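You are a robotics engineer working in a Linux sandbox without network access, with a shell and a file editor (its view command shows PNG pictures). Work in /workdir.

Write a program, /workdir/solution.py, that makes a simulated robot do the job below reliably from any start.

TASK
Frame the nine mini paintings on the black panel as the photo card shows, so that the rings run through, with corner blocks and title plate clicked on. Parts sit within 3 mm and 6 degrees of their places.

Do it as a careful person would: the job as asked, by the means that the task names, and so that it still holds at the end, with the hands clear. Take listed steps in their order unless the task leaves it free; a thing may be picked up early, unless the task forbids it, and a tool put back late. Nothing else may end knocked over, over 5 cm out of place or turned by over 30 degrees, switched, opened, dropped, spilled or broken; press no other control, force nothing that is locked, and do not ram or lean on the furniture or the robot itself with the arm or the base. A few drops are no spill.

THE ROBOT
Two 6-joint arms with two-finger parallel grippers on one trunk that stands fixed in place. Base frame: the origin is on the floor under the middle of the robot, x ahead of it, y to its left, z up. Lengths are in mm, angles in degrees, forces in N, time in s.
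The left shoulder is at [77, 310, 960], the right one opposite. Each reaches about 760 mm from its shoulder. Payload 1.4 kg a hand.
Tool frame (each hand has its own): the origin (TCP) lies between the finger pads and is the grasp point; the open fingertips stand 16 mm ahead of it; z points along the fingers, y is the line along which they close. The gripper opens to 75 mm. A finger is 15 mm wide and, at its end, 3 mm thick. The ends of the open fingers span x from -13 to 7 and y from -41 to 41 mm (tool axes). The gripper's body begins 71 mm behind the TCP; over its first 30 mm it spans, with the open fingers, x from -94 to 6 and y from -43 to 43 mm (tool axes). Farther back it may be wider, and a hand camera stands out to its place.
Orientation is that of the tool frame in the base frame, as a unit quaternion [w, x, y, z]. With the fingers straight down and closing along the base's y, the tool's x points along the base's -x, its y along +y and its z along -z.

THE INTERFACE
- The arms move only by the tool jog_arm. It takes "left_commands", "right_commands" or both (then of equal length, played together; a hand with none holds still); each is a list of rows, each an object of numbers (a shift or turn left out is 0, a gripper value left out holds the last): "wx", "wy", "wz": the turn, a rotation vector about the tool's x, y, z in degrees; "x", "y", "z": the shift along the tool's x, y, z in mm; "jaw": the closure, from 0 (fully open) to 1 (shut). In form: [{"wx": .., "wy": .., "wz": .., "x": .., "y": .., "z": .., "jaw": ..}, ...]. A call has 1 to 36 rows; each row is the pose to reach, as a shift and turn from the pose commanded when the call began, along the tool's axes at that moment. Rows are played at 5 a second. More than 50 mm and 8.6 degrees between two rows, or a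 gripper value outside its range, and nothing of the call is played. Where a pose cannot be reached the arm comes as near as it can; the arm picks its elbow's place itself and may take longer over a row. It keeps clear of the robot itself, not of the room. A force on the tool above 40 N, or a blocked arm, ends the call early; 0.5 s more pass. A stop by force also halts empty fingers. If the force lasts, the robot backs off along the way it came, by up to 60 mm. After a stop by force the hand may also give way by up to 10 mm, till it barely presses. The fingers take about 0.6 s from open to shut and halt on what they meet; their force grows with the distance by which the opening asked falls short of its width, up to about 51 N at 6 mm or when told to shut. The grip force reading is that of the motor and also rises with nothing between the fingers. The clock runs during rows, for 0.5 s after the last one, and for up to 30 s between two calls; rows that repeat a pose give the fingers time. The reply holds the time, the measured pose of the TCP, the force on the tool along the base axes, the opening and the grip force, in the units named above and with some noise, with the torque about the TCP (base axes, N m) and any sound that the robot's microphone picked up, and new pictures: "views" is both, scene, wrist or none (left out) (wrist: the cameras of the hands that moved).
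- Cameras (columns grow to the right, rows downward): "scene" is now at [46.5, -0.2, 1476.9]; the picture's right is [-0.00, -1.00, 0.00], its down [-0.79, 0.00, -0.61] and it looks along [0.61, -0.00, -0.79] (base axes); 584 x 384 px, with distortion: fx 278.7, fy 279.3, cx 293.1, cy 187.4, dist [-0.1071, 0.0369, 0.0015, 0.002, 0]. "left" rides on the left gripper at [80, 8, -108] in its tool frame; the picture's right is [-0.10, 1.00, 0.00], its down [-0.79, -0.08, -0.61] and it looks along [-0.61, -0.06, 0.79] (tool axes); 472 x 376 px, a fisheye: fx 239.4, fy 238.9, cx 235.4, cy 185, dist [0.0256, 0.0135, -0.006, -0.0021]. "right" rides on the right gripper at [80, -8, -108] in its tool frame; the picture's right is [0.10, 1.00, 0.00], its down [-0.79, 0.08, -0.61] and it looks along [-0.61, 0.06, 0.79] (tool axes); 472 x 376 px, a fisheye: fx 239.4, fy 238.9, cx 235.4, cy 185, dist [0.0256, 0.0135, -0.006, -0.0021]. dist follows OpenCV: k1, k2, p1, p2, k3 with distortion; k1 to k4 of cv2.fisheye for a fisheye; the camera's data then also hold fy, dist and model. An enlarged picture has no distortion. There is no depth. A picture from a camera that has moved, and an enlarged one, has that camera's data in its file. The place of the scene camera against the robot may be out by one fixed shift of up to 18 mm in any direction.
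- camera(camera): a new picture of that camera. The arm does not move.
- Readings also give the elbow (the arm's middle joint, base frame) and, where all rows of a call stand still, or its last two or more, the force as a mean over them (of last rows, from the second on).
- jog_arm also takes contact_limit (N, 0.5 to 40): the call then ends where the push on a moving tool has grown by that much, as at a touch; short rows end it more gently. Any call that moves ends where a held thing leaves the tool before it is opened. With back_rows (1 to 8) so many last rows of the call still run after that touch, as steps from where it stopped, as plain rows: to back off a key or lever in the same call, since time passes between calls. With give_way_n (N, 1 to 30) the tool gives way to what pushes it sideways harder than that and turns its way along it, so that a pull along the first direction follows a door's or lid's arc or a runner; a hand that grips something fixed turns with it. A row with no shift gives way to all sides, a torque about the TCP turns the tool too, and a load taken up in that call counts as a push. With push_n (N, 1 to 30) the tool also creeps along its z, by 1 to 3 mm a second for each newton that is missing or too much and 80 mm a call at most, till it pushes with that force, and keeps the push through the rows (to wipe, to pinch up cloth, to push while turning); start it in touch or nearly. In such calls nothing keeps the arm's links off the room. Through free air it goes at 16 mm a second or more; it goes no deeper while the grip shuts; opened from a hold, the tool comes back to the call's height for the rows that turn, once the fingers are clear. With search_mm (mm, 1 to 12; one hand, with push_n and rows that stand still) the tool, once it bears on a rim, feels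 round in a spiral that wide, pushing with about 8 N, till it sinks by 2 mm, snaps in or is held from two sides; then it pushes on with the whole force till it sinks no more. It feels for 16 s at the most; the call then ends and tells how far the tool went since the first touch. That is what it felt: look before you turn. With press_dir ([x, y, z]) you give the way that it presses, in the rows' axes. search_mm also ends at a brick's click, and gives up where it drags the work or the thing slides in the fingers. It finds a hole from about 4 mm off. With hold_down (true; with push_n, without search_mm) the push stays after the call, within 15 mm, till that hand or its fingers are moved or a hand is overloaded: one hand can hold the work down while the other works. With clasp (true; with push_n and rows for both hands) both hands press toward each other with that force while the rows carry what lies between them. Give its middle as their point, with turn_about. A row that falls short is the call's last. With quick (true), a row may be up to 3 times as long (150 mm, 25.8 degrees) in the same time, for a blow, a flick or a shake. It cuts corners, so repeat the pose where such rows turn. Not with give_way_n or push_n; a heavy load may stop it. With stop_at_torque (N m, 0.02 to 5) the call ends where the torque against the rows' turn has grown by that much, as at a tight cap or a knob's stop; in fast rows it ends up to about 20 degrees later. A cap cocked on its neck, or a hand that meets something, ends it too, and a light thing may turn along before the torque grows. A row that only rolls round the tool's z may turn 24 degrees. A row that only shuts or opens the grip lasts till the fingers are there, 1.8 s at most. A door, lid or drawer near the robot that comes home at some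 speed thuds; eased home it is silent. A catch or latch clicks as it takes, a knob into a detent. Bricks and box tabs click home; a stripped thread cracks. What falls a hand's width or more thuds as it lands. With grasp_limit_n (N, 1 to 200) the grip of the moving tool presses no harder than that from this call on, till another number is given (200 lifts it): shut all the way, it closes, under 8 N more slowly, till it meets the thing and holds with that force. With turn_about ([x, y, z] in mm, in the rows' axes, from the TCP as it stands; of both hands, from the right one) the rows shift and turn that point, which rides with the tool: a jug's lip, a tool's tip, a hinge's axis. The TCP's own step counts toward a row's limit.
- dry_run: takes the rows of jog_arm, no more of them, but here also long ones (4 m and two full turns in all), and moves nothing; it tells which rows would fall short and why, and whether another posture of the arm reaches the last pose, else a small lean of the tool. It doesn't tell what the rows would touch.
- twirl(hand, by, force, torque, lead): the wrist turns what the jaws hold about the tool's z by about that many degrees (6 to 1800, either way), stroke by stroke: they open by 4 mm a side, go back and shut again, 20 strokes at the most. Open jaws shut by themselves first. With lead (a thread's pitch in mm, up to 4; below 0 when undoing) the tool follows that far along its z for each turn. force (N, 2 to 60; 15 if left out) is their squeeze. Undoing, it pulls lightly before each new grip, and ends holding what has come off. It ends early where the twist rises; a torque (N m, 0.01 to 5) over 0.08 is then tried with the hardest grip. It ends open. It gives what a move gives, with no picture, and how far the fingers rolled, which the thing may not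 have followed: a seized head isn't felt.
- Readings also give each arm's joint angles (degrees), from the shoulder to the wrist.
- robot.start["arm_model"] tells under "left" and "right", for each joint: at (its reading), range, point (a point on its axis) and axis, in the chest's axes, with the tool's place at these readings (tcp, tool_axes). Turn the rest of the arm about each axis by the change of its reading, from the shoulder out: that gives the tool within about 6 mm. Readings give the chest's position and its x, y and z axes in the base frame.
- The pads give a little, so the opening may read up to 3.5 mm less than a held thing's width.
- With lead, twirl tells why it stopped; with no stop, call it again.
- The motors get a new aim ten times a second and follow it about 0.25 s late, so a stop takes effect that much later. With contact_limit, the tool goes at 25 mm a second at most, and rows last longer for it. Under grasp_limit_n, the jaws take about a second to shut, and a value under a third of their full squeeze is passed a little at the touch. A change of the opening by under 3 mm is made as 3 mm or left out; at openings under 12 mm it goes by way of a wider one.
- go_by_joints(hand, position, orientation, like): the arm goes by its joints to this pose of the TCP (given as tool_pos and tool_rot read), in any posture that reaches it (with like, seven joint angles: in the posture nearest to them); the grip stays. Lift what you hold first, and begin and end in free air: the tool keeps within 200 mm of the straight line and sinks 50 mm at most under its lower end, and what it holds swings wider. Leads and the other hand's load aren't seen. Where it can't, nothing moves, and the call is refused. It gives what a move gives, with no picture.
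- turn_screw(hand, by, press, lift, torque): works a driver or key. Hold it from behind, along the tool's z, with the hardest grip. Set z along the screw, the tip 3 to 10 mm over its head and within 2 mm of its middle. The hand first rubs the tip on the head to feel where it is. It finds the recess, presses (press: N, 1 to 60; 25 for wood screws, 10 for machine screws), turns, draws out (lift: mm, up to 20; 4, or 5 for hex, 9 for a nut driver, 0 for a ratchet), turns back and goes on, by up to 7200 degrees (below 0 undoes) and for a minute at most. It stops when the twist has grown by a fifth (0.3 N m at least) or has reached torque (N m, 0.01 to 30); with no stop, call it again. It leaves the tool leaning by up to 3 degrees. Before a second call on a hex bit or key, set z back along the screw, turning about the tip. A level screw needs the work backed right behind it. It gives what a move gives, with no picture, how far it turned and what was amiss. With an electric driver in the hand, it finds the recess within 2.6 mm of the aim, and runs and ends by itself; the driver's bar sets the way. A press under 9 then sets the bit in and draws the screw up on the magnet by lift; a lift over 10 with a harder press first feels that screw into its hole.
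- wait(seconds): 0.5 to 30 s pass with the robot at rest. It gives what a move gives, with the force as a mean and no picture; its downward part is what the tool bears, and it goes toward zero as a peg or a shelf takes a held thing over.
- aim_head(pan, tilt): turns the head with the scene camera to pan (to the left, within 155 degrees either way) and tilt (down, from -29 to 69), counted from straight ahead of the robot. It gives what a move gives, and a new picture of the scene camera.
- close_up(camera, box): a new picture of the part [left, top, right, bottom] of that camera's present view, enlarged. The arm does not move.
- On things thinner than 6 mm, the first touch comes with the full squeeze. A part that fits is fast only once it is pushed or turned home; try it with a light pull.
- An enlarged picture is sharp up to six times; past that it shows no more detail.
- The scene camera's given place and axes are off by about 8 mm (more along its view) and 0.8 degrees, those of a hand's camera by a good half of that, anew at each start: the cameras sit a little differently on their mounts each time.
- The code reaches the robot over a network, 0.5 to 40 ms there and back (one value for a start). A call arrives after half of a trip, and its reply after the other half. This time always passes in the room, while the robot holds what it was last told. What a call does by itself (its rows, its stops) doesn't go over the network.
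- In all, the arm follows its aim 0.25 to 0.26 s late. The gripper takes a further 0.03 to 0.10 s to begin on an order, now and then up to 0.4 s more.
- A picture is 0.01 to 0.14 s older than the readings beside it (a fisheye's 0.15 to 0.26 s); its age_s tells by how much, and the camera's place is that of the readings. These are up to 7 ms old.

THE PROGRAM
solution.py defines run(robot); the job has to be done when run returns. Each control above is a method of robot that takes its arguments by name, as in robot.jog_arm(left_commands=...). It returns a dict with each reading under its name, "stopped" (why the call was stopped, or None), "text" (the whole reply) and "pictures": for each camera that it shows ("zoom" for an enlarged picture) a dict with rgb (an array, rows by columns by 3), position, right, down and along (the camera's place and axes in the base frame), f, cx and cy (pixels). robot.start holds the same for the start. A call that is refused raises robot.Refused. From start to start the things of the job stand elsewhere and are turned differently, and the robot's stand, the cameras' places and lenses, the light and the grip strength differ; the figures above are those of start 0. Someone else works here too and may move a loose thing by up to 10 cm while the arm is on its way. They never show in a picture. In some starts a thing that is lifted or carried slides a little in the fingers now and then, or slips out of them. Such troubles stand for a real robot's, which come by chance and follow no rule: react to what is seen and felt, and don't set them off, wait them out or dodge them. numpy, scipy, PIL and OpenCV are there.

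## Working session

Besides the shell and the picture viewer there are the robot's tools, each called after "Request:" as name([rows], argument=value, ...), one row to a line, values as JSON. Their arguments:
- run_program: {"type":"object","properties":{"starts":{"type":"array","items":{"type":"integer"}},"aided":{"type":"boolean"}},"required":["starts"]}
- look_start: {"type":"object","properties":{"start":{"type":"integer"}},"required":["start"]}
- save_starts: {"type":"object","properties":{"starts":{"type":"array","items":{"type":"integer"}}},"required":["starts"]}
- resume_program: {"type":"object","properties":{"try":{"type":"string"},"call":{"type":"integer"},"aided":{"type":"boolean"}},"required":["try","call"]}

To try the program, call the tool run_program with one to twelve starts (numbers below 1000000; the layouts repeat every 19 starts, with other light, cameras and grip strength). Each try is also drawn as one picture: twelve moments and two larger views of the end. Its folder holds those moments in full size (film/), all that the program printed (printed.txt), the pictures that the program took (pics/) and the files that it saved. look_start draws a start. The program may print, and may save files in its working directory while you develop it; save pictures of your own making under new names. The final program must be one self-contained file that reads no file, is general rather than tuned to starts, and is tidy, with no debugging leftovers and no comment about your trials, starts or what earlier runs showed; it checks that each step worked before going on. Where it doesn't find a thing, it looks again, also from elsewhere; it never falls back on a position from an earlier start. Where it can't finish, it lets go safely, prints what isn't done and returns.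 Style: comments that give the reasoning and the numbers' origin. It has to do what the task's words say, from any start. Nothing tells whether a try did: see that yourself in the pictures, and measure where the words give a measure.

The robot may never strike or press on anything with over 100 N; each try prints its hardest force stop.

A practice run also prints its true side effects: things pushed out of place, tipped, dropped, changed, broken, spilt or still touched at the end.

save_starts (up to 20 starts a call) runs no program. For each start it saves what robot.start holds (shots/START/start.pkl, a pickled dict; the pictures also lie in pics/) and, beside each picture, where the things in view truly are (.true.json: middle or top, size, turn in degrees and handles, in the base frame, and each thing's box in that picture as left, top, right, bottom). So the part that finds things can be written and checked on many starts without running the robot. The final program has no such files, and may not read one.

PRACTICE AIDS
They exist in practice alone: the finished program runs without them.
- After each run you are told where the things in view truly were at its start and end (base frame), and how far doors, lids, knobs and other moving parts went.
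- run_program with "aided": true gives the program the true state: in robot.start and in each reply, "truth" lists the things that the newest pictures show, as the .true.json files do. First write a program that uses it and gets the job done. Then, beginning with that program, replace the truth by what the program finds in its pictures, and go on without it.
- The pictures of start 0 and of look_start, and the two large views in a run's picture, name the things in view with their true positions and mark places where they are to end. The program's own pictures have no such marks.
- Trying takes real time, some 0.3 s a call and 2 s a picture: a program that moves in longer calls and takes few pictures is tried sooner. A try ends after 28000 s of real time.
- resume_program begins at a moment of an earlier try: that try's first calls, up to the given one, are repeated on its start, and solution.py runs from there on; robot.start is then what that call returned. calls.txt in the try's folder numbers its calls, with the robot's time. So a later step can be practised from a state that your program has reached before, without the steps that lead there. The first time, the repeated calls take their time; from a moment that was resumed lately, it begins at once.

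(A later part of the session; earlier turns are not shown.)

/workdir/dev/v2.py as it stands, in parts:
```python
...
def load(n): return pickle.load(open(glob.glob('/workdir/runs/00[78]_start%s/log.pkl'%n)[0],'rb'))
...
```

Request:
run_program(starts=[61,66,70,83,95,71])

```text
start 61: the program ran to its end; ended at 1100 s after 873 calls; force stops 0; side effects: none; picture: runs/032_start61/film.png
truly, at the start (base frame, mm): backing panel middle [568.0, -60.0, 754.0], turned -90.0 degrees; mini painting middle [370.0, -18.0, 748.0], turned -153.0 degrees; mini painting middle [521.0, 111.0, 755.0], turned 12.0 degrees; mini painting middle [416.0, 229.0, 757.0], turned -163.0 degrees; mini painting middle [620.0, 396.0, 754.0], turned 12.0 degrees; mini painting middle [576.0, 241.0, 757.0], turned 107.0 degrees; mini painting middle [391.0, 407.0, 753.0], turned 31.0 degrees; mini painting middle [500.0, 474.0, 748.0], turned 32.0 degrees; mini painting middle [355.0, 116.0, 755.0], turned 141.0 degrees; mini painting middle [503.0, 217.0, 757.0], turned -95.0 degrees; frame rail middle [428.0, -207.0, 750.0], turned -180.0 degrees; frame rail middle [603.0, -304.0, 762.0], turned -175.0 degrees; frame rail middle [520.0, -353.0, 762.0], turned 1.0 degrees; frame rail middle [521.0, -403.0, 762.0], turned 1.0 degrees; corner block middle [494.0, -599.0, 757.0], turned -38.0 degrees; corner block middle [390.0, -281.0, 766.0], turned -28.0 degrees
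truly, at the end (base frame, mm): backing panel middle [557.0, -54.0, 754.0], turned -89.0 degrees; mini painting middle [636.0, 11.0, 768.0], turned -89.0 degrees; mini painting middle [636.0, -53.0, 768.0], turned -89.0 degrees; mini painting middle [637.0, -117.0, 768.0], turned -89.0 degrees; mini painting middle [572.0, 10.0, 768.0], turned -89.0 degrees; mini painting middle [572.0, -54.0, 768.0], turned -89.0 degrees; mini painting middle [573.0, -118.0, 768.0], turned -89.0 degrees; mini painting middle [508.0, 9.0, 768.0], turned -89.0 degrees; mini painting middle [509.0, -55.0, 768.0], turned -89.0 degrees; mini painting middle [509.0, -119.0, 768.0], turned -89.0 degrees; frame rail middle [683.0, -53.0, 765.0], turned -89.0 degrees; frame rail middle [571.0, 57.0, 765.0], turned -179.0 degrees; frame rail middle [574.0, -165.0, 765.0], turned 1.0 degrees; frame rail middle [462.0, -55.0, 765.0], turned 91.0 degrees; corner block middle [685.0, -163.0, 770.0], turned 1.0 degrees; corner block middle [463.0, -166.0, 770.0], turned 91.0 degrees
Looking again: the painting 1 is not where it was
Done: all parts are in place.

start 66: the program ran to its end; ended at 1098 s after 908 calls; force stops 0; side effects: none; picture: runs/032_start66/film.png
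truly, at the start (base frame, mm): backing panel middle [563.0, -168.0, 754.0], turned -87.0 degrees; mini painting middle [684.0, 359.0, 748.0], turned -54.0 degrees; mini painting middle [332.0, 70.0, 754.0], turned -5.0 degrees; mini painting middle [573.0, 132.0, 757.0], turned -152.0 degrees; mini painting middle [384.0, 336.0, 748.0], turned -47.0 degrees; mini painting middle [517.0, 8.0, 754.0], turned 175.0 degrees; mini painting middle [354.0, 216.0, 757.0], turned 114.0 degrees; mini painting middle [350.0, -174.0, 748.0], turned -120.0 degrees; mini painting middle [490.0, 273.0, 757.0], turned -67.0 degrees; mini painting middle [485.0, 175.0, 757.0], turned -130.0 degrees; frame rail middle [330.0, -516.0, 762.0], turned -92.0 degrees; frame rail middle [726.0, -566.0, 753.0], turned -84.0 degrees; frame rail middle [523.0, -450.0, 762.0], turned -3.0 degrees; frame rail middle [520.0, -500.0, 762.0], turned -3.0 degrees; corner block middle [543.0, -356.0, 766.0], turned -109.0 degrees; corner block middle [373.0, -364.0, 766.0], turned -87.0 degrees
truly, at the end (base frame, mm): backing panel middle [552.0, -165.0, 754.0], turned -87.0 degrees; mini painting middle [628.0, -97.0, 768.0], turned -87.0 degrees; mini painting middle [631.0, -161.0, 768.0], turned -87.0 degrees; mini painting middle [635.0, -225.0, 768.0], turned -87.0 degrees; mini painting middle [564.0, -101.0, 768.0], turned -87.0 degrees; mini painting middle [567.0, -164.0, 768.0], turned -87.0 degrees; mini painting middle [571.0, -228.0, 768.0], turned -87.0 degrees; mini painting middle [500.0, -104.0, 768.0], turned -87.0 degrees; mini painting middle [504.0, -168.0, 768.0], turned -87.0 degrees; mini painting middle [507.0, -232.0, 768.0], turned -87.0 degrees; frame rail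 middle [573.0, -275.0, 765.0], turned 3.0 degrees; frame rail middle [678.0, -158.0, 765.0], turned -87.0 degrees; frame rail middle [457.0, -170.0, 765.0], turned -87.0 degrees; frame rail middle [561.0, -53.0, 765.0], turned 3.0 degrees; corner block middle [451.0, -60.0, 770.0], turned -87.0 degrees; corner block middle [684.0, -269.0, 770.0], turned 93.0 degrees
Looking again: the title plate is not on its seat
Looking again: the panel is not where it was
Looking again: stopped in row 8 (left hand): the held thing left the tool; the commanded pose is now the measured one
Done: all parts are in place.

start 70: the program ran to its end; ended at 1133 s after 816 calls; force stops 0; side effects: none; picture: runs/032_start70/film.png
truly, at the start (base frame, mm): backing panel middle [568.0, -10.0, 754.0], turned -90.0 degrees; mini painting middle [326.0, 259.0, 754.0], turned 94.0 degrees; mini painting middle [626.0, 277.0, 757.0], turned -52.0 degrees; mini painting middle [599.0, 173.0, 757.0], turned 141.0 degrees; mini painting middle [357.0, 354.0, 757.0], turned -69.0 degrees; mini painting middle [467.0, 177.0, 757.0], turned 32.0 degrees; mini painting middle [437.0, 511.0, 748.0], turned -43.0 degrees; mini painting middle [536.0, 503.0, 748.0], turned -116.0 degrees; mini painting middle [364.0, 143.0, 756.0], turned -53.0 degrees; mini painting middle [492.0, 276.0, 757.0], turned 92.0 degrees; frame rail middle [533.0, -210.0, 762.0], turned 0.0 degrees; frame rail middle [533.0, -260.0, 762.0], turned 0.0 degrees; frame rail middle [533.0, -310.0, 762.0], turned 0.0 degrees; frame rail middle [533.0, -360.0, 762.0], turned 0.0 degrees; corner block middle [421.0, -493.0, 755.0], turned 83.0 degrees; corner block middle [727.0, -443.0, 757.0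], turned 174.0 degrees
truly, at the end (base frame, mm): backing panel middle [535.0, -397.0, 770.0], turned 165.0 degrees; mini painting middle [326.0, 259.0, 754.0], turned 94.0 degrees; mini painting middle [626.0, 277.0, 757.0], turned -52.0 degrees; mini painting middle [599.0, 173.0, 757.0], turned 141.0 degrees; mini painting middle [357.0, 354.0, 757.0], turned -69.0 degrees; mini painting middle [467.0, 177.0, 757.0], turned 32.0 degrees; mini painting middle [437.0, 511.0, 748.0], turned -43.0 degrees; mini painting middle [536.0, 503.0, 748.0], turned -116.0 degrees; mini painting middle [364.0, 143.0, 756.0], turned -53.0 degrees; mini painting middle [492.0, 276.0, 757.0], turned 92.0 degrees; frame rail middle [388.0, -379.0, 762.0], turned -97.0 degrees; frame rail middle [560.0, -306.0, 780.0], turned -15.0 degrees; frame rail middle [361.0, -416.0, 761.0], turned -95.0 degrees; frame rail middle [426.0, -385.0, 795.0], turned -105.0 degrees; corner block middle [353.0, -537.0, 755.0], turned 65.0 degrees; corner block middle [738.0, -530.0, 757.0], turned -109.0 degrees
ng again: the panel is not where it was
Looking again: the panel is not where it was
Looking again: the panel is not where it was
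Looking again: the panel is not where it was
Looking again: the panel is not where it was
Looking again: the panel is not where it was
Looking again: the panel is not where it was
Looking again: the panel is not where it was
Looking again: the panel is not where it was
Looking again: the panel is not where it was
Looking again: the panel is not where it was
Looking again: the panel is not where it was
Looking again: the panel is not where it was
Looking again: the panel is not where it was
Looking again: the panel is not where it was
Looking again: the panel is not where it was
Looking again: the panel is not where it was
Looking again: the panel is not where it was
Looking again: the panel is not where it was
Looking again: the panel is not where it was
Looking again: the panel is not where it was
Looking again: the panel is not where it was
Looking again: the panel is not where it was
Looking again: the panel is not where it was
Looking again: the panel is not where it was
Looking again: the panel is not where it was
Looking again: the panel is not where it was
Looking again: the panel is not where it was
Looking again: the panel is not where it was
Looking again: the panel is not where it was
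Looking again: the panel is not where it was
Looking again: the panel is not where it was
Looking again: the panel is not where it was
Looking again: the panel is not where it was
Looking again: the panel is not where it was
Looking again: the panel is not where it was
Looking again: the panel is not where it was
Looking again: the panel is not where it was
Looking again: the panel is not where it was
Looking again: the panel is not where it was
Looking again: the panel is not where it was
Looking again: the panel is not where it was
Looking again: the panel is not where it was
Looking again: the panel is not where it was
Looking again: the panel is not where it was
Looking again: the panel is not where it was
Looking again: the panel is not where it was
Looking again: the panel is not where it was
Looking again: the panel is not where it was
Looking again: the panel is not where it was
Looking again: the panel is not where it was
Looking again: the panel is not where it was
Looking again: the panel is not where it was
Not done: 9 x painting not in place; 1 x title plate not in place; 4 x corner block not in place; 4 x rail not in place

start 83: the program ran to its end; ended at 951 s after 820 calls; force stops 0; side effects: none; picture: runs/032_start83/film.png
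truly, at the start (base frame, mm): backing panel middle [562.0, 73.0, 754.0], turned -91.0 degrees; mini painting middle [633.0, 499.0, 754.0], turned -37.0 degrees; mini painting middle [608.0, 380.0, 757.0], turned 12.0 degrees; mini painting middle [544.0, 559.0, 748.0], turned 160.0 degrees; mini painting middle [364.0, 366.0, 757.0], turned -171.0 degrees; mini painting middle [358.0, 172.0, 748.0], turned -13.0 degrees; mini painting middle [376.0, 443.0, 757.0], turned 4.0 degrees; mini painting middle [458.0, 434.0, 757.0], turned 66.0 degrees; mini painting middle [463.0, 264.0, 757.0], turned 0.0 degrees; mini painting middle [493.0, 350.0, 757.0], turned 92.0 degrees; frame rail middle [480.0, -489.0, 753.0], turned 178.0 degrees; frame rail middle [533.0, -210.0, 762.0], turned 0.0 degrees; frame rail middle [441.0, -255.0, 762.0], turned 7.0 degrees; frame rail middle [533.0, -310.0, 762.0], turned 0.0 degrees; corner block middle [351.0, 14.0, 757.0], turned -98.0 degrees; corner block middle [386.0, -161.0, 766.0], turned -20.0 degrees
truly, at the end (base frame, mm): backing panel middle [550.0, 68.0, 754.0], turned -92.0 degrees; mini painting middle [631.0, 130.0, 768.0], turned -92.0 degrees; mini painting middle [629.0, 65.0, 768.0], turned -92.0 degrees; mini painting middle [627.0, 1.0, 768.0], turned -92.0 degrees; mini painting middle [567.0, 132.0, 768.0], turned -92.0 degrees; mini painting middle [565.0, 67.0, 768.0], turned -92.0 degrees; mini painting middle [563.0, 3.0, 768.0], turned -92.0 degrees; mini painting middle [503.0, 133.0, 768.0], turned -92.0 degrees; mini painting middle [502.0, 69.0, 768.0], turned -92.0 degrees; mini painting middle [500.0, 6.0, 768.0], turned -92.0 degrees; frame rail middle [569.0, 178.0, 765.0], turned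 178.0 degrees; frame rail middle [562.0, -43.0, 765.0], turned -2.0 degrees; frame rail middle [677.0, 64.0, 765.0], turned -92.0 degrees; frame rail middle [455.0, 70.0, 765.0], turned 88.0 degrees; corner block middle [452.0, -40.0, 770.0], turned -3.0 degrees; corner block middle [458.0, 182.0, 770.0], turned -2.0 degrees
Looking again: the corner block is held too deep to get onto its peg
Done: all parts are in place.

start 95: the program ran to its end; ended at 978 s after 815 calls; force stops 0; side effects: none; picture: runs/032_start95/film.png
truly, at the start (base frame, mm): backing panel middle [564.0, -52.0, 754.0], turned -93.0 degrees; mini painting middle [498.0, 155.0, 757.0], turned 92.0 degrees; mini painting middle [605.0, 151.0, 757.0], turned 171.0 degrees; mini painting middle [364.0, 80.0, 748.0], turned 19.0 degrees; mini painting middle [399.0, 412.0, 753.0], turned 79.0 degrees; mini painting middle [628.0, 452.0, 748.0], turned -38.0 degrees; mini painting middle [329.0, 413.0, 753.0], turned 95.0 degrees; mini painting middle [345.0, 180.0, 757.0], turned -164.0 degrees; mini painting middle [513.0, 349.0, 757.0], turned 178.0 degrees; mini painting middle [533.0, 270.0, 757.0], turned 5.0 degrees; frame rail middle [547.0, -236.0, 762.0], turned 1.0 degrees; frame rail middle [547.0, -286.0, 762.0], turned 1.0 degrees; frame rail middle [487.0, -338.0, 762.0], turned 174.0 degrees; frame rail middle [548.0, -386.0, 762.0], turned 1.0 degrees; corner block middle [671.0, -551.0, 757.0], turned 65.0 degrees; corner block middle [341.0, -368.0, 755.0], turned 91.0 degrees
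truly, at the end (base frame, mm): backing panel middle [543.0, -52.0, 754.0], turned -93.0 degrees; mini painting middle [626.0, 7.0, 768.0], turned -93.0 degrees; mini painting middle [622.0, -57.0, 768.0], turned -93.0 degrees; mini painting middle [619.0, -120.0, 768.0], turned -93.0 degrees; mini painting middle [562.0, 10.0, 768.0], turned -93.0 degrees; mini painting middle [558.0, -54.0, 768.0], turned -93.0 degrees; mini painting middle [555.0, -117.0, 768.0], turned -93.0 degrees; mini painting middle [498.0, 14.0, 768.0], turned -93.0 degrees; mini painting middle [495.0, -50.0, 768.0], turned -93.0 degrees; mini painting middle [491.0, -114.0, 768.0], turned -93.0 degrees; frame rail middle [553.0, -164.0, 765.0], turned -3.0 degrees; frame rail middle [669.0, -59.0, 765.0], turned 87.0 degrees; frame rail middle [448.0, -48.0, 765.0], turned -93.0 degrees; frame rail middle [565.0, 58.0, 765.0], turned -3.0 degrees; corner block middle [675.0, 52.0, 770.0], turned 177.0 degrees; corner block middle [664.0, -170.0, 770.0], turned 177.0 degrees
Done: all parts are in place.

start 71: the program ran to its end; ended at 1133 s after 978 calls; force stops 0; side effects: none; picture: runs/032_start71/film.png
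truly, at the start (base frame, mm): backing panel middle [518.0, -10.0, 754.0], turned -90.0 degrees; mini painting middle [727.0, 261.0, 748.0], turned -62.0 degrees; mini painting middle [313.0, 372.0, 757.0], turned -64.0 degrees; mini painting middle [307.0, 474.0, 748.0], turned 8.0 degrees; mini painting middle [547.0, 160.0, 755.0], turned 92.0 degrees; mini painting middle [295.0, 41.0, 748.0], turned -98.0 degrees; mini painting middle [359.0, 179.0, 757.0], turned -155.0 degrees; mini painting middle [536.0, 503.0, 748.0], turned 120.0 degrees; mini painting middle [420.0, 497.0, 748.0], turned 79.0 degrees; mini painting middle [451.0, 241.0, 757.0], turned 48.0 degrees; frame rail middle [291.0, -112.0, 758.0], turned -84.0 degrees; frame rail middle [452.0, -167.0, 753.0], turned 0.0 degrees; frame rail middle [483.0, -310.0, 762.0], turned 0.0 degrees; frame rail middle [483.0, -360.0, 762.0], turned 0.0 degrees; corner block middle [304.0, -487.0, 757.0], turned -61.0 degrees; corner block middle [656.0, -184.0, 757.0], turned 142.0 degrees
truly, at the end (base frame, mm): backing panel middle [501.0, -6.0, 754.0], turned -90.0 degrees; mini painting middle [580.0, 58.0, 768.0], turned -90.0 degrees; mini painting middle [580.0, -6.0, 768.0], turned -90.0 degrees; mini painting middle [580.0, -70.0, 768.0], turned -90.0 degrees; mini painting middle [516.0, 58.0, 768.0], turned -90.0 degrees; mini painting middle [516.0, -6.0, 768.0], turned -90.0 degrees; mini painting middle [516.0, -70.0, 768.0], turned -90.0 degrees; mini painting middle [452.0, 58.0, 768.0], turned -90.0 degrees; mini painting middle [453.0, -6.0, 768.0], turned -90.0 degrees; mini painting middle [452.0, -70.0, 768.0], turned -90.0 degrees; frame rail middle [517.0, -117.0, 765.0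], turned -180.0 degrees; frame rail middle [405.0, -6.0, 765.0], turned 90.0 degrees; frame rail middle [627.0, -6.0, 765.0], turned 90.0 degrees; frame rail middle [516.0, 105.0, 765.0], turned 0.0 degrees; corner block middle [406.0, -117.0, 770.0], turned 90.0 degrees; corner block middle [628.0, -117.0, 770.0], turned 2.0 degrees
Looking again: the painting 1 does not go onto its seat
Done: all parts are in place.
```

```bash
cd /workdir && head -c 9000 runs/032_start70/trace.txt | cut -c1-220
```

```text
  11     7   identify changed title plate
  11     7   holes -0.25
  11     7   holes -0.23
  11     7 survey 18 new 18 panel [581.4  -9.3 761.3] -89.7 edge [296.4 -11.7 749.7]
  14    24 mount left s0.87 n118/9 [-7.   1.2 11.8 -0.2  0.2  0. ]
  17    28   loc panel s0.72 n687/1 arm [-6.2  5.3  8.6 -1.4  2.7  4.1] thing [-0. -0. -0.  0. -0. -0.]
  20    30   loc panel s0.75 n675/1 arm [-1.1 -0.5  1.  -0.  -0.1  0.1] thing [ 0.1  0.  -0.  -0.  -0.  -0. ]
  24    38 mount right s0.89 n117/9 [-4.3 -1.4  3.3  0.3  0.2 -0.2]
  27    42   loc panel s0.73 n730/4 arm [ 0.4  1.3 10.2 -0.3 -0.7  6. ] thing [ 0.  0. -0.  0. -0. -0.]
  30    45   loc panel s0.74 n613/1 arm [-0.2 -0.5  0.  -0.3 -0.4 -0.1] thing [ 0.   0.1 -0.   0.   0.  -0. ]
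  30    45 STEP rail [ 531.2 -259.6  758.7] right cost 1.5 lean 5 seat 2 [  -0. -111.    0.] real 86
  33    49   loc rail s0.89 n115/1 arm [-1.8 -0.9  0.6 -0.  -0.2 -0. ] thing [ 1.4  0.6 -0.  -0.   0.1  0. ]
  36    51   loc rail s0.88 n116/1 arm [-0.1 -0.2 -0.1 -0.1 -0.1 -0. ] thing [0.  0.5 0.  0.  0.  0.1]
  37    53   lower short 0.2 F [-2.8 -0.5  0.8]
  38    55   shut 20 19.2
  41    57   load s0.89 n73/9 [-0.   0.2  1.1  0.   0.3  0. ] w 19.2
  44    62   load s0.95 n68/9 [ 0.9 -0.3  2.6  0.   1.7  0.1] w 19.2
  44    62   loc panel s0.73 n568/1 arm [-0.1 -0.5 -1.4 -0.3  0.5  0.3] thing [-0.  0.  0.  0. -0. -0.]
  44    62    seat [-1.1  0.3 27.8  0.5  2.   0.1] zmax 29.8
  47    64   load s0.96 n69/2 [ 0.  0. -0.  0.  0.  0.] w 19.2
  47    64   loc panel s0.75 n548/1 arm [-0.2 -0.4 -1.  -0.   0.3  0. ] thing [ 0.1  0.1  0.  -0.  -0.  -0. ]
  47    64    seat [-1.3  1.  11.7  0.3  0.3 -0.2] zmax 12.0
  50    66   load s0.95 n69/2 [ 0. -0.  0.  0.  0.  0.] w 19.2
  50    66   loc panel s0.75 n544/1 arm [ 0.4 -0.3  0.5  0.  -0.  -0.1] thing [-0.2  0.2 -0.  -0.  -0.   0. ]
  50    66    seat [ 0.2 -1.2 15.4 -0.2 -0.1  0.1] zmax 15.5
  53    68   load s0.96 n69/2 [ 0. -0. -0.  0.  0.  0.] w 19.2
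  53    68   loc panel s0.74 n537/1 arm [ 0.2 -0.5 -0.1 -0.   0.1 -0.1] thing [-0.1  0.3  0.  -0.  -0.   0. ]
  53    68    seat [-0.4 -0.3 14.  -0.1 -0.   0.1] zmax 14.1
  54    70   lower short 1.6 F [-0.1  0.5 -0.6]
  56    71   load s0.95 n68/2 [ 0.  0. -0.  0. -0.  0.] w 19.2
  56    71   loc panel s0.78 n515/1 arm [ 0.2 -0.3  0.1  0.   0.2 -0. ] thing [-0.1  0.1 -0.  -0.  -0.  -0. ]
  56    71    seat [-0.1 -0.1  0.8 -0.  -0.2  0.1] zmax 1.0
  60    75   loc panel s0.75 n525/1 arm [ 0.4 -0.1 -0.8 -0.  -0.  -0. ] thing [-0.1  0.   0.  -0.   0.   0. ]
  60    75   SITS rail True s0.94 n119/3 0.94[ 0.5 -0.1 -0.2  0.5 -0.1 -0.1] 0.90[ 0.5  0.   1.4  1.1  0.1 -0.1] 0.89[ 0.4  0.   1.4  1.2  0.1 -0.1]
  60    75 STEP rail [ 531.7 -359.8  758.7] right cost 2.8 lean 15 seat 3 [111.  -0.   0.] real 136
  63    80   loc rail s0.79 n107/1 arm [-1.5 -0.   1.8 -0.1 -0.1  0. ] thing [ 1.5 -0.7 -0.1  0.   0.  -0.3]
  66    82   loc rail s0.83 n118/1 arm [ 0.3  0.3 -0.6 -0.1 -0.2  0. ] thing [-0.3 -0.9  0.1  0.1  0.1  0. ]
  67    83   lower short 0.8 F [0.3 0.6 0.8]
  68    86   shut 20 19.4
  71    88   load s0.83 n81/9 [-0.   0.1  0.3  0.  -0.  -0. ] w 19.4
  74    92   load s0.73 n75/9 [ 0. -0. -0.  0. -0. -0.] w 19.4
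  74    92   loc panel s0.79 n781/1 arm [-1.6  1.5 -0.6  0.2 -0.2  0.3] thing [ 0.3 -0.2  0.  -0.   0.  -0. ]
  74    92    seat [-1.5  2.2 47.1  0.6 -0.1  0.3] zmax 47.2
  77    95   load s0.75 n72/9 [ 0. -0. -0. -0. -0. -0.] w 19.4
  77    95   loc panel s0.80 n752/1 arm [-0.4  0.4 -0.  -0.  -0.1  0. ] thing [ 0.1 -0.1  0.   0.   0.   0. ]
  77    95    seat [ 0.1 -0.2 14.7 -0.  -0.  -0.1] zmax 14.8
  78    96   lower short 1.0 F [-1.6 -0.3  3.8]
  80    97   load s0.74 n69/9 [ 0. -0.  0.  0.  0. -0.] w 19.4
  80    97   loc panel s0.79 n683/1 arm [-0.3  0.1  0.2  0.  -0.   0. ] thing [ 0.1 -0.1 -0.   0.   0.  -0. ]
  80    97    seat [ 0.   0.1  0.4  0.1 -0.  -0. ] zmax 0.5
  84   101   loc panel s0.80 n770/1 arm [-0.3 -0.2 -0.9 -0.1  0.   0. ] thing [ 0.1  0.1  0.  -0.   0.   0. ]
  84   101   SITS rail True s0.89 n115/3 0.84[ 0.  -0.3  0.2 -0.3  0.1  0. ] 0.89[-0.2 -0.2  0.8  0.5  0.3  0. ] 0.84[ 0.  -0.3  0.3 -0.3  0.1  0. ]
  84   101 STEP corner block [363.8 -47.3 749.7] right cost 0.1 lean 0 seat 3 [ 111. -111.    0.] real 177
  87   105   loc corn s0.88 n161/1 arm [-0.  -0.4  0.4 -0.2 -0.3  0. ] thing [-0.   0.9 -0.   0.1  0.1 -0.4]
  90   107   loc corn s0.89 n169/1 arm [ 0.  -0.   0.1 -0.  -0.1 -0. ] thing [-0.1  0.1 -0.   0.   0.1  0.1]
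  91   108   lower short 1.0 F [0.4 0.2 0.4]
  92   111   shut 34 33.2
  95   113   load s0.87 n170/9 [ 0.   0.1 -0.1 -0.1 -0.   0. ] w 33.2
  98   119   load s0.82 n108/9 [ 0.1 -0.  -0.1  0.  -0.4 -0. ] w 33.2
  98   119   loc panel s0.80 n330/1 arm [ 0.5  1.3  0.1 -0.   0.5  0.1] thing [-0.1 -0.2 -0.   0.  -0.   0. ]
  98   119    seat [ 3.7  2.  45.3 -0.7 -0.6 -0.4] zmax 45.5
 101   122   load s0.83 n102/2 [ 0. -0.  0.  0.  0. -0.] w 33.2
 101   122   loc panel s0.80 n246/1 arm [-0.2 -0.6 -0.3 -0.1  0.1 -0.1] thing [ 0.1  0.2  0.  -0.  -0.   0. ]
 101   122    seat [ 4.5  4.8 16.3 -0.2 -0.2 -0.1] zmax 16.4
 104   123   load s0.79 n97/9 [ 0. -0.  0.  0. -0. -0.] w 33.2
 104   123   loc panel s0.81 n232/1 arm [ 0.5 -0.6 -0.  -0.   0.  -0.1] thing [-0.3  0.3  0.  -0.  -0.  -0. ]
 104   123    seat [-0.4  2.  14.6 -0.2 -0.2 -0.1] zmax 14.7
 107   125   load s0.84 n96/2 [ 0.  0.  0.  0.  0. -0.] w 33.2
 107   125   loc panel s0.83 n237/1 arm [-0.  -0.1 -0.1 -0.   0.   0. ] thing [ 0.   0.1  0.   0.  -0.  -0. ]
 107   125    seat [ 0.1  0.3 14.5  0.2  0.1 -0. ] zmax 14.6
 108   127   lower short 0.7 F [1.3 0.3 0.7]
 110   128   load s0.83 n91/2 [-0.  0. -0. -0. -0.  0.] w 33.2
 110   128   loc panel s0.83 n221/1 arm [-0.2  0.3  0.   0.   0.   0. ] thing [ 0.1 -0.2 -0.   0.  -0.   0. ]
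 110   128    seat [ 0.4  0.   3.7  0.2  0.1 -0. ] zmax 3.7
 114   131   loc panel s0.75 n254/1 arm [-0.   0.3 -0.4  0.  -0.  -0. ] thing [-0.  -0.1  0.  -0.   0.   0. ]
 114   131   SITS corner block True s0.69 n111/3 0.69[-0.2 -0.1  1.5  0.4 -0.2 -0.6] 0.42[-0.4 -0.1  0.6 -2.6  0.1 -0.5] 0.26[-0.4  0.2  8.  -2.9 -0.5 -0.5]
 117   134   loc panel s0.73 n444/1 arm [ 0.4 -0.6  0.4 -0.   0.2  0. ] thing [-0.1  0.2 -0.   0.  -0.  -0. ]
 120   139    ! ['heard: snap']
 120   139   PRESS corner block False
 120   139 STEP corner block [ 470.8 -119.8  772.9] right cost 1.5 lean 0 seat 3 [ 111. -111.    0.] real 241
 123   144   loc corn s0.72 n150/4 arm [ 0.3  1.  -0.3  0.1 -0.4  0.1] thing [ -9.5  -0.2 -18.9  -0.   34.4  -0.5]
 126   147   loc corn s0.71 n169/4 arm [-0.2 -0.1  0.3  0.   0.   0. ] thing [ -9.6   0.1 -19.    0.2  34.3  -0. ]
 127   148   lower short 0.9 F [-1.9 -0.3  4. ]
 128   150   shut 34 33.2
 131   153   load s0.51 n173/9 [ 4.6 -0.6 -0.3  0.7  6.9 -0.7] w 33.2
 134   155   load s0.45 n111/9 [ 2.9 -0.7 -0.8  0.2  2.5 -0.2] w 33.5
 134   155   loc panel s0.24 n381/4 NONE
 134   155 TROUBLE the panel is not where it was
 138   163 TROUBLE the corner block is not seen in the fingers
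 138   163   load s0.11 n193/9 [0. 0. 0. 0. 0. 0.] w 37.8
 139   164    ! ["stopped in row 4 (right hand): the force on the tool changed by as much as was asked; the commanded pose now lies on the row's line, as far along as the tool got"]
 140   166    ! ["stopped in row 3 (right hand): the force on the tool changed by as much as was asked; the commanded pose now lies on the row's line, as far along as the tool got"]
 140   166   lower short 16.0 F [ 0.5 -0.6  1.2]
 140   166 TROUBLE something lies where the corner block was to go
 144   170 TROUBLE the corner block is not seen in the fingers
 144   170   load s0.08 n186/9 [0. 0. 0. 0. 0. 0.] w 35.1
 145   172    ! ["stopped in row 4 (right hand): the force on the tool changed by as much as was asked; the commanded pose now lies on the row's line, as far along as the tool got"]
 146   173    ! ["stopped in row 4 (right hand): the force on the tool changed by as much as was asked; the commanded pose now lies on the row's line, as far along as the tool got"]
 147   174    ! ["stopped in row 3 (right hand): the force on the tool changed by as much as was asked; the commanded pose now lies on the row's line, as far along as the tool got"]
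 147   174   lower short 14.4 F [0.7 0.2 0.2]
 147   174 TROUBLE something lies where the corner block was to go
 151   180 TROUBLE the corner block is not seen in the fingers
 151   180   load s0.12 n176/9 [0. 0. 0. 0. 0. 0.] w 34.0
 152   181    ! ["stopped in row 3 (right hand): the force on the tool changed by as much as was asked; the commanded pose now lies on the row's line, as far along as the tool got"]
 153   182    ! ["stopped in row 4 (right hand): the force on the tool changed by as much as was asked; the commanded pose now lies on the row's line, as far along as the tool got"]
 153   182   lower short 17.3 F [ 0.5 -0.9  2. ]
 153   182 TROUBLE something lies where the corner block was to go
 157   187 TROUBLE the corner block is not seen in the fingers
 157   187   load s0.04 n176/9 [0. 0. 
```

View /workdir/runs/032_start70/film.png

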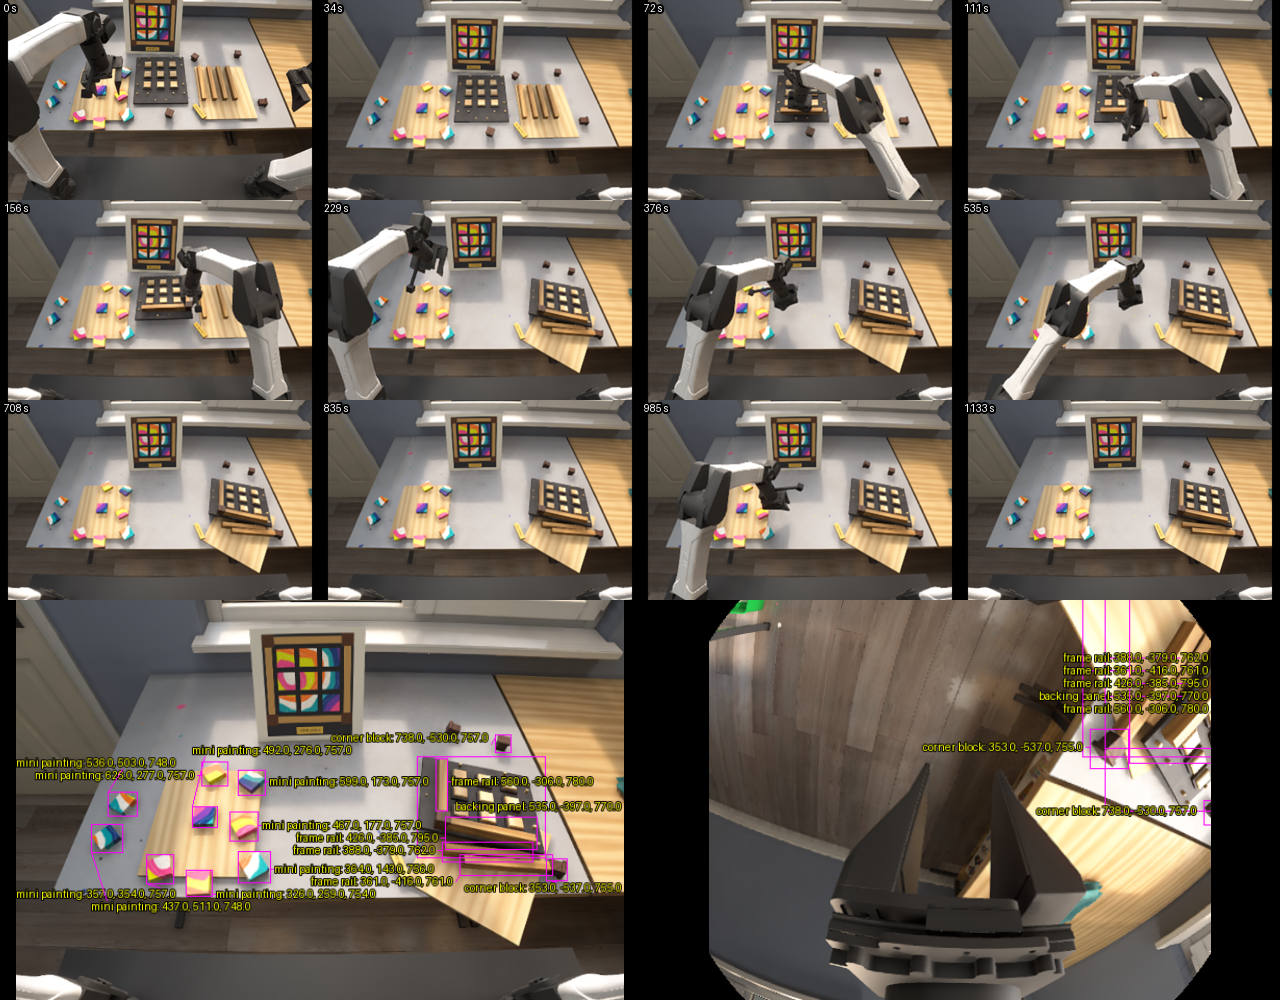

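```bash
cd /workdir && python3 - <<'P'
import pickle
L=pickle.load(open('runs/032_start70/log.pkl','rb'))['log']
for i in range(116,136):
    e=L[i]; r=e['reply']
    print(i+1,e['name'],{k:v for k,v in e['args'].items() if 'commands' not in k},r.get('clock'),r.get('right_tool_pos'),r.get('right_wrist_force'),r.get('right_moment'),r.get('heard'))
P
grep -c . /dev/null; echo; grep -n "identify changed title" runs/0[23]*/trace.txt | awk -F'[: ]+' '$3>40' | head -20; echo; grep -n -B14 -A12 "TROUBLE" runs/032_start66/trace.txt | cut -c1-200 | head -130
```

```text
117 close_up {'camera': 'right', 'box': [153, 35, 335, 185]} None None None None None
118 jog_arm {} 135.5 [469.2, -126.6, 810.2] [-0.4, 0.1, 0.0] [0.02, -0.02, 0.04] None
119 jog_arm {'push_n': 26, 'press_dir': [0.18260358805909074, -0.024342631950799075, 0.9828852251904359]} 137.6 [468.6, -130.0, 799.4] [-1.9, -0.6, 25.1] [-0.1, 0.01, 0.02] None
120 jog_arm {} 139.3 [468.7, -128.3, 811.8] [0.7, -0.3, 0.4] [0.02, -0.05, -0.02] snap
121 jog_arm {} 143.2 [473.1, -117.9, 835.4] [-0.8, -1.1, -1.1] [0.01, -0.01, 0.01] None
122 wait {'seconds': 0.5} 144.2 [473.3, -117.9, 834.7] [-2.0, -0.6, -0.1] [0.02, 0.01, -0.01] None
123 close_up {'camera': 'right', 'box': [178, 79, 294, 201]} None None None None None
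124 jog_arm {} 145.6 [472.5, -120.4, 808.5] [-1.7, -0.7, 0.5] [0.03, 0.02, 0.0] None
125 wait {'seconds': 0.5} 146.6 [472.6, -120.3, 808.7] [-1.2, -0.3, -0.1] [0.02, 0.03, -0.03] None
126 close_up {'camera': 'right', 'box': [179, 88, 299, 215]} None None None None None
127 jog_arm {'contact_limit': 8} 148.3 [472.5, -119.8, 794.4] [-1.9, -0.3, 4.0] [0.07, -0.05, -0.01] None
128 jog_arm {'grasp_limit_n': 30} 150.4 [472.7, -120.2, 794.7] [-0.7, 0.0, 1.9] [-0.03, 0.06, 0.03] None
129 jog_arm {} 151.9 [477.7, -119.3, 830.6] [0.6, 2.2, -6.0] [-0.11, 0.08, 0.04] None
130 wait {'seconds': 0.5} 152.9 [477.7, -119.3, 830.5] [0.9, 0.4, -5.8] [-0.11, 0.08, 0.05] None
131 close_up {'camera': 'right', 'box': [187, 106, 293, 219]} None None None None None
132 jog_arm {} 154.2 [465.3, -125.6, 841.2] [1.9, 0.4, -5.4] [-0.01, -0.09, 0.03] None
133 wait {'seconds': 0.5} 155.2 [465.2, -125.9, 841.2] [0.1, 1.0, -5.2] [-0.01, -0.02, 0.04] None
134 close_up {'camera': 'right', 'box': [169, 41, 328, 208]} None None None None None
135 jog_arm {} 156.3 [465.2, -125.8, 841.3] [0.3, 0.5, -5.3] [-0.11, 0.01, 0.01] None
136 jog_arm {} 161.9 [439.4, -400.5, 807.2] [0.4, 1.1, -0.7] [0.14, 0.13, 0.31] None
0

runs/031_start56/trace.txt:140: 213   260   identify changed title plate
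runs/032_start66/trace.txt:96: 150   182   identify changed title plate
runs/032_start70/trace.txt:122: 175   205   identify changed title plate

80- 125   152   lower short 0.7 F [-1.8  2.6  0.4]
81- 126   155   shut 22 21.4
82- 129   157   load s0.96 n78/9 [ 1.1 -0.2 -0.4  0.  -2.  -0. ] w 21.4
83- 133   167   load s0.83 n54/9 [-2.8  0.1  2.1  0.   1.9 -0. ] w 21.4
84- 133   167   loc panel s0.84 n437/4 arm [ 1.2 -0.3 -0.7  0.3 -0.8  0. ] thing [-0.2  0.1  0.  -0.   0.  -0. ]
85- 133   167    seat [-2.5  2.3 41.4  0.4 -1.5 -0.3] zmax 42.0
86- 136   169   load s0.74 n48/9 [ 0. -0. -0.  0. -0. -0.] w 21.4
87- 136   169   loc panel s0.83 n366/1 arm [-0.2  0.6 -0.2  0.1 -0.2  0.1] thing [ 0.1 -0.2  0.  -0.   0.  -0. ]
88- 136   169    seat [-0.4 -0.2 11.2  0.2 -0.3  0.3] zmax 11.3
89- 137   171   lower short 2.7 F [-1.5 -0.5  1.9]
90- 139   172   load s0.75 n47/9 [-0. -0. -0.  0. -0. -0.] w 21.4
91- 139   172   loc panel s0.84 n355/1 arm [-0.   0.   0.1  0.  -0.   0. ] thing [-0. -0. -0. -0.  0. -0.]
92- 139   172    seat [ 0.5 -1.1  1.9 -0.4 -0.3  0. ] zmax 2.0
93- 143   176   loc panel s0.74 n401/1 arm [ 0.2 -0.2 -0.9  0.1 -0.1  0. ] thing [-0.1  0.1  0.  -0.   0.  -0. ]
94: 143   176 TROUBLE the title plate is not on its seat
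95- 143   176   SITS title plate None s0.15 n89/3 0.14[-0.  -0.1  2.   0.3  0.   0.3] 0.14[-0.  -0.1  3.2  0.4 -0.   0.3] 0.15[ 0.1 -0.1  3.9  0.5  0.   0.3]
96- 150   182   identify changed title plate
97- 150   182 survey 18 new ['title plate', 'corner block'] panel [ 571.4 -164.1  772.6] -87.2 edge [ 291.3 -161.6  761. ]
98- 150   182   home co3:0.86/0.3/0.2 ra2:0.81/0.6/0.1 ra3:0.77/1.2/0.1
99- 150   182 STEP title plate [ 417.9 -168.5  789.2] right cost 3.9 lean 0 seat 0 [   0. -145.    0.] real 318
100- 153   191   loc titl s0.86 n83/4 arm [-4.6  0.9  7.3  0.5 -0.3  0.4] thing [ 2.8  1.1 11.7  3.6 -4.2 -1.5]
101- 156   194   loc titl s0.94 n97/4 arm [ 0.3  0.5  1.4  0.  -0.3 -0. ] thing [ 0.6 -0.3 10.4  3.5 -4.2  0.7]
102- 159   196   loc titl s0.92 n111/4 arm [-0.1  0.5  0.2  0.  -0.1  0.1] thing [ 0.5 -0.6 10.   3.5 -2.8 -0.3]
103- 160   198   lower short -0.6 F [-0.6  0.1  0.5]
104- 161   200   shut 22 21.4
105- 164   202   load s0.88 n78/9 [ 0.5 -0.1  0.3  0.  -1.1 -0.1] w 21.4
106- 167   205   load s0.78 n53/9 [-1.1  0.2  2.1  0.  -2.  -0. ] w 21.4
--
262- 395   467   loc panel s0.67 n654/4 arm [-0.4  0.5 -0.2  0.1 -0.   0. ] thing [ 0.2 -0.3  0.  -0.   0.  -0. ]
263- 395   467    seat [-2.1 -0.8 11.9 -0.1  0.5 -0.1] zmax 12.1
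264- 398   469   load s0.90 n74/2 [-0. -0. -0.  0. -0.  0.] w 49.1
265- 398   469   loc panel s0.67 n659/4 arm [ 0.1  0.3 -0.4  0.1 -0.1  0. ] thing [-0.  -0.2  0.  -0.   0.  -0. ]
266- 398   469    seat [-0.1  0.9 11.6  0.2  0.1 -0. ] zmax 11.6
267- 399   471    ! ["stopped in row 4 (left hand): the force on the tool changed by as much as was asked; the commanded pose now lies on the row's line, as far along as the tool got"]
268- 400   472    ! ["stopped in row 3 (left hand): the force on the tool changed by as much as was asked; the commanded pose now lies on the row's line, as far along as the tool got"]
269- 401   474    ! ["stopped in row 4 (left hand): the force on the tool changed by as much as was asked; the commanded pose now lies on the row's line, as far along as the tool got"]
270- 401   474   lower short 13.1 F [ 1.4 -0.5 -0.1]
271- 403   474   load s0.91 n71/9 [ 0.2 -0.  -0.2 -0.   2.7  0. ] w 49.1
272- 403   474   loc panel s0.67 n643/4 arm [-0.8  0.3 -0.7  0.1 -0.  -0.1] thing [ 0.2 -0.1  0.  -0.   0.   0. ]
273- 403   474    seat [ 0.7 -1.2  8.9 -0.3  2.5  0. ] zmax 9.7
274- 407   478   load s0.77 n66/9 [-0.8  0.  -1.3 -0.1  2.3  0.2] w 49.1
275- 407   478   loc panel s0.28 n720/4 NONE
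276: 407   478 TROUBLE the panel is not where it was
277- 411   485   load s0.81 n167/9 [ 0.2  0.1  1.3 -0.4 -3.3  0.5] w 49.1
278- 412   487   lower short 2.7 F [-2.2  1.3  4.9]
279- 421   493 survey 18 new [] panel [ 439.1 -163.5  772.7] -87.5 edge [ 291.3 -161.6  761. ]
280- 421   493   home pa6:0.75/0.1/0.1 pa4:0.79/0.5/0.2 pa1:0.83/0.7/0.2 co3:0.77/0.3/0.3 ra2:0.84/0.2/0.0 ra1:0.91/0.4/0.2 ra3:0.81/0.4/0.0 ti0:0.88/0.1/0.1 co2:0.72/0.9/1.4
281- 421   493 STEP painting 4 [436.   82.9 770. ] right cost 3.1 lean 20 seat 3 [-64.    0.    7.5] real 759
282- 424   501   loc pain s0.75 n166/1 arm [ 0.3 -0.2 -2.  -0.7 -0.1 -0. ] thing [-0.5  0.1  0.2  0.3  0.  -0.6]
283- 427   503   loc pain s0.76 n168/1 arm [-0.1 -0.2 -0.   0.1 -0.1  0. ] thing [ 0.2  0.7  0.  -0.1  0.  -0.2]
284- 428   505   lower short 0.6 F [-1.5 -2.2  0.6]
285- 429   507   shut 50 49.7
286- 432   509   load s0.87 n170/9 [-1.5 -0.1 -2.   0.   0.4 -0.1] w 49.7
287- 435   514   load s0.92 n85/2 [ 0. -0.  0. -0. -0. -0.] w 49.7
288- 435   514   loc panel s0.69 n559/1 arm [-0.1 -0.4 -0.9 -0.1 -0.3  0.2] thing [ 0.   0.1  0.   0.   0.  -0.1]
--
395- 590   714    seat [ 0.3  0.2 11.3  0.2  0.1 -0.1] zmax 11.4
396- 591   716   lower short 1.6 F [-0.6 -0.3  1. ]
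397- 593   717   load s0.91 n84/2 [-0. -0. -0. -0.  0.  0.] w 49.5
398- 593   717   loc panel s0.88 n355/1 arm [ 0.4 -0.4  0.2  0.  -0.1  0. ] thing [-0.2  0.2 -0.  -0.   0.   0. ]
399- 593   717    seat [ 0.2 -0.1  0.8  0.2  0.3 -0.1] zmax 0.9
400- 597   720   loc panel s0.83 n397/1 arm [-0.7  0.3 -0.3 -0.1 -0.1  0. ] thing [ 0.2 -0.1  0.   0.   0.  -0. ]
401- 597   720   SITS painting 1 True s0.95 n111/3 0.95[-0.1 -0.2  0.8 -0.9 -0.6 -0.1] 0.95[-0.1 -0.2  0.8 -0.9 -0.6 -0.1] 0.94[-0.1 -0.1  1.   0.5 -0.6 -0.1]
402- 597   720 STEP painting 3 [566.3 134.7 770. ] left cost 6.8 lean 25 seat None [400.  85. 770.] real 1034
403- 601   731   loc pain s0.91 n161/1 arm [ 0.2  0.4  0.1  0.2 -0.1 -0. ] thing [-0.2 -0.3 -0.  -0.   0.   0.3]
404- 604   734   loc pain s0.89 n168/1 arm [-0.2 -0.3  0.1  0.  -0.1 -0. ] thing [ 0.4  0.7 -0.  -0.   0.   0. ]
405- 605   735   lower short 0.6 F [-0.2  0.2  0.9]
406- 606   738   shut 50 49.5
407- 609   740   load s0.89 n170/9 [-0.3  0.1 -0.2 -0.1 -0.   0.1] w 49.5
408- 610   742    ! ['stopped in row 8 (left hand): the held thing left the tool; the commanded pose is now the measured one']
409: 610   742 TROUBLE stopped in row 8 (left hand): the held thing left the tool; the commanded pose is now the measured one
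410- 618   748 survey 18 new ['painting 3'] panel [ 439.2 -163.5  772.7] -87.5 edge [ 291.3 -161.6  761. ]
411- 618   748   home pa6:0.74/0.2/0.1 pa3:0.86/1.0/0.4 pa0:0.76/0.9/0.3 pa8:0.85/0.5/0.1 pa4:0.79/0.5/0.1 pa5:0.88/0.3/0.3 pa1:0.80/0.6/0.2 co3:0.77/0.3/0.3 ra2:0.84/0.2/0.0 ra1:0.92/0.3/0.2 ra3:0.70
412- 618   748 STEP painting 3 [497.2 121.7 770. ] left cost 5.5 lean 10 seat None [400.  85. 770.] real 1067
413- 621   757   loc pain s0.91 n170/1 arm [ 0.8  0.8 -0.1  0.3 -0.1  0. ] thing [-0.3 -0.   0.  -0.  -0.   0.1]
414- 624   759   loc pain s0.91 n175/1 arm [-0.   0.5 -0.1  0.1  0.   0. ] thing [ 0.  -0.5  0.  -0.  -0.   0. ]
415- 625   760   lower short -1.1 F [-2.1  0.7  0.5]
416- 626   763   shut 50 49.7
417- 629   765   load s0.91 n172/9 [-0.6  0.1 -0.4 -0.   0.2 -0.1] w 49.7
418- 632   769   load s0.88 n171/2 [-0.  0. -0.  0. -0.  0.] w 49.7
419- 633   771    ! ["stopped in row 5 (left hand): the force on the tool changed by as much as was asked; the commanded pose now lies on the row's line, as far along as the tool got"]
420- 634   772    ! ["stopped in row 1 (left hand): the force on the tool changed by as much as was asked; the commanded pose now lies on the row's line, as far along as the tool got"]
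421- 634   772   lower short 4.2 F [1.2 0.  0.8]
```

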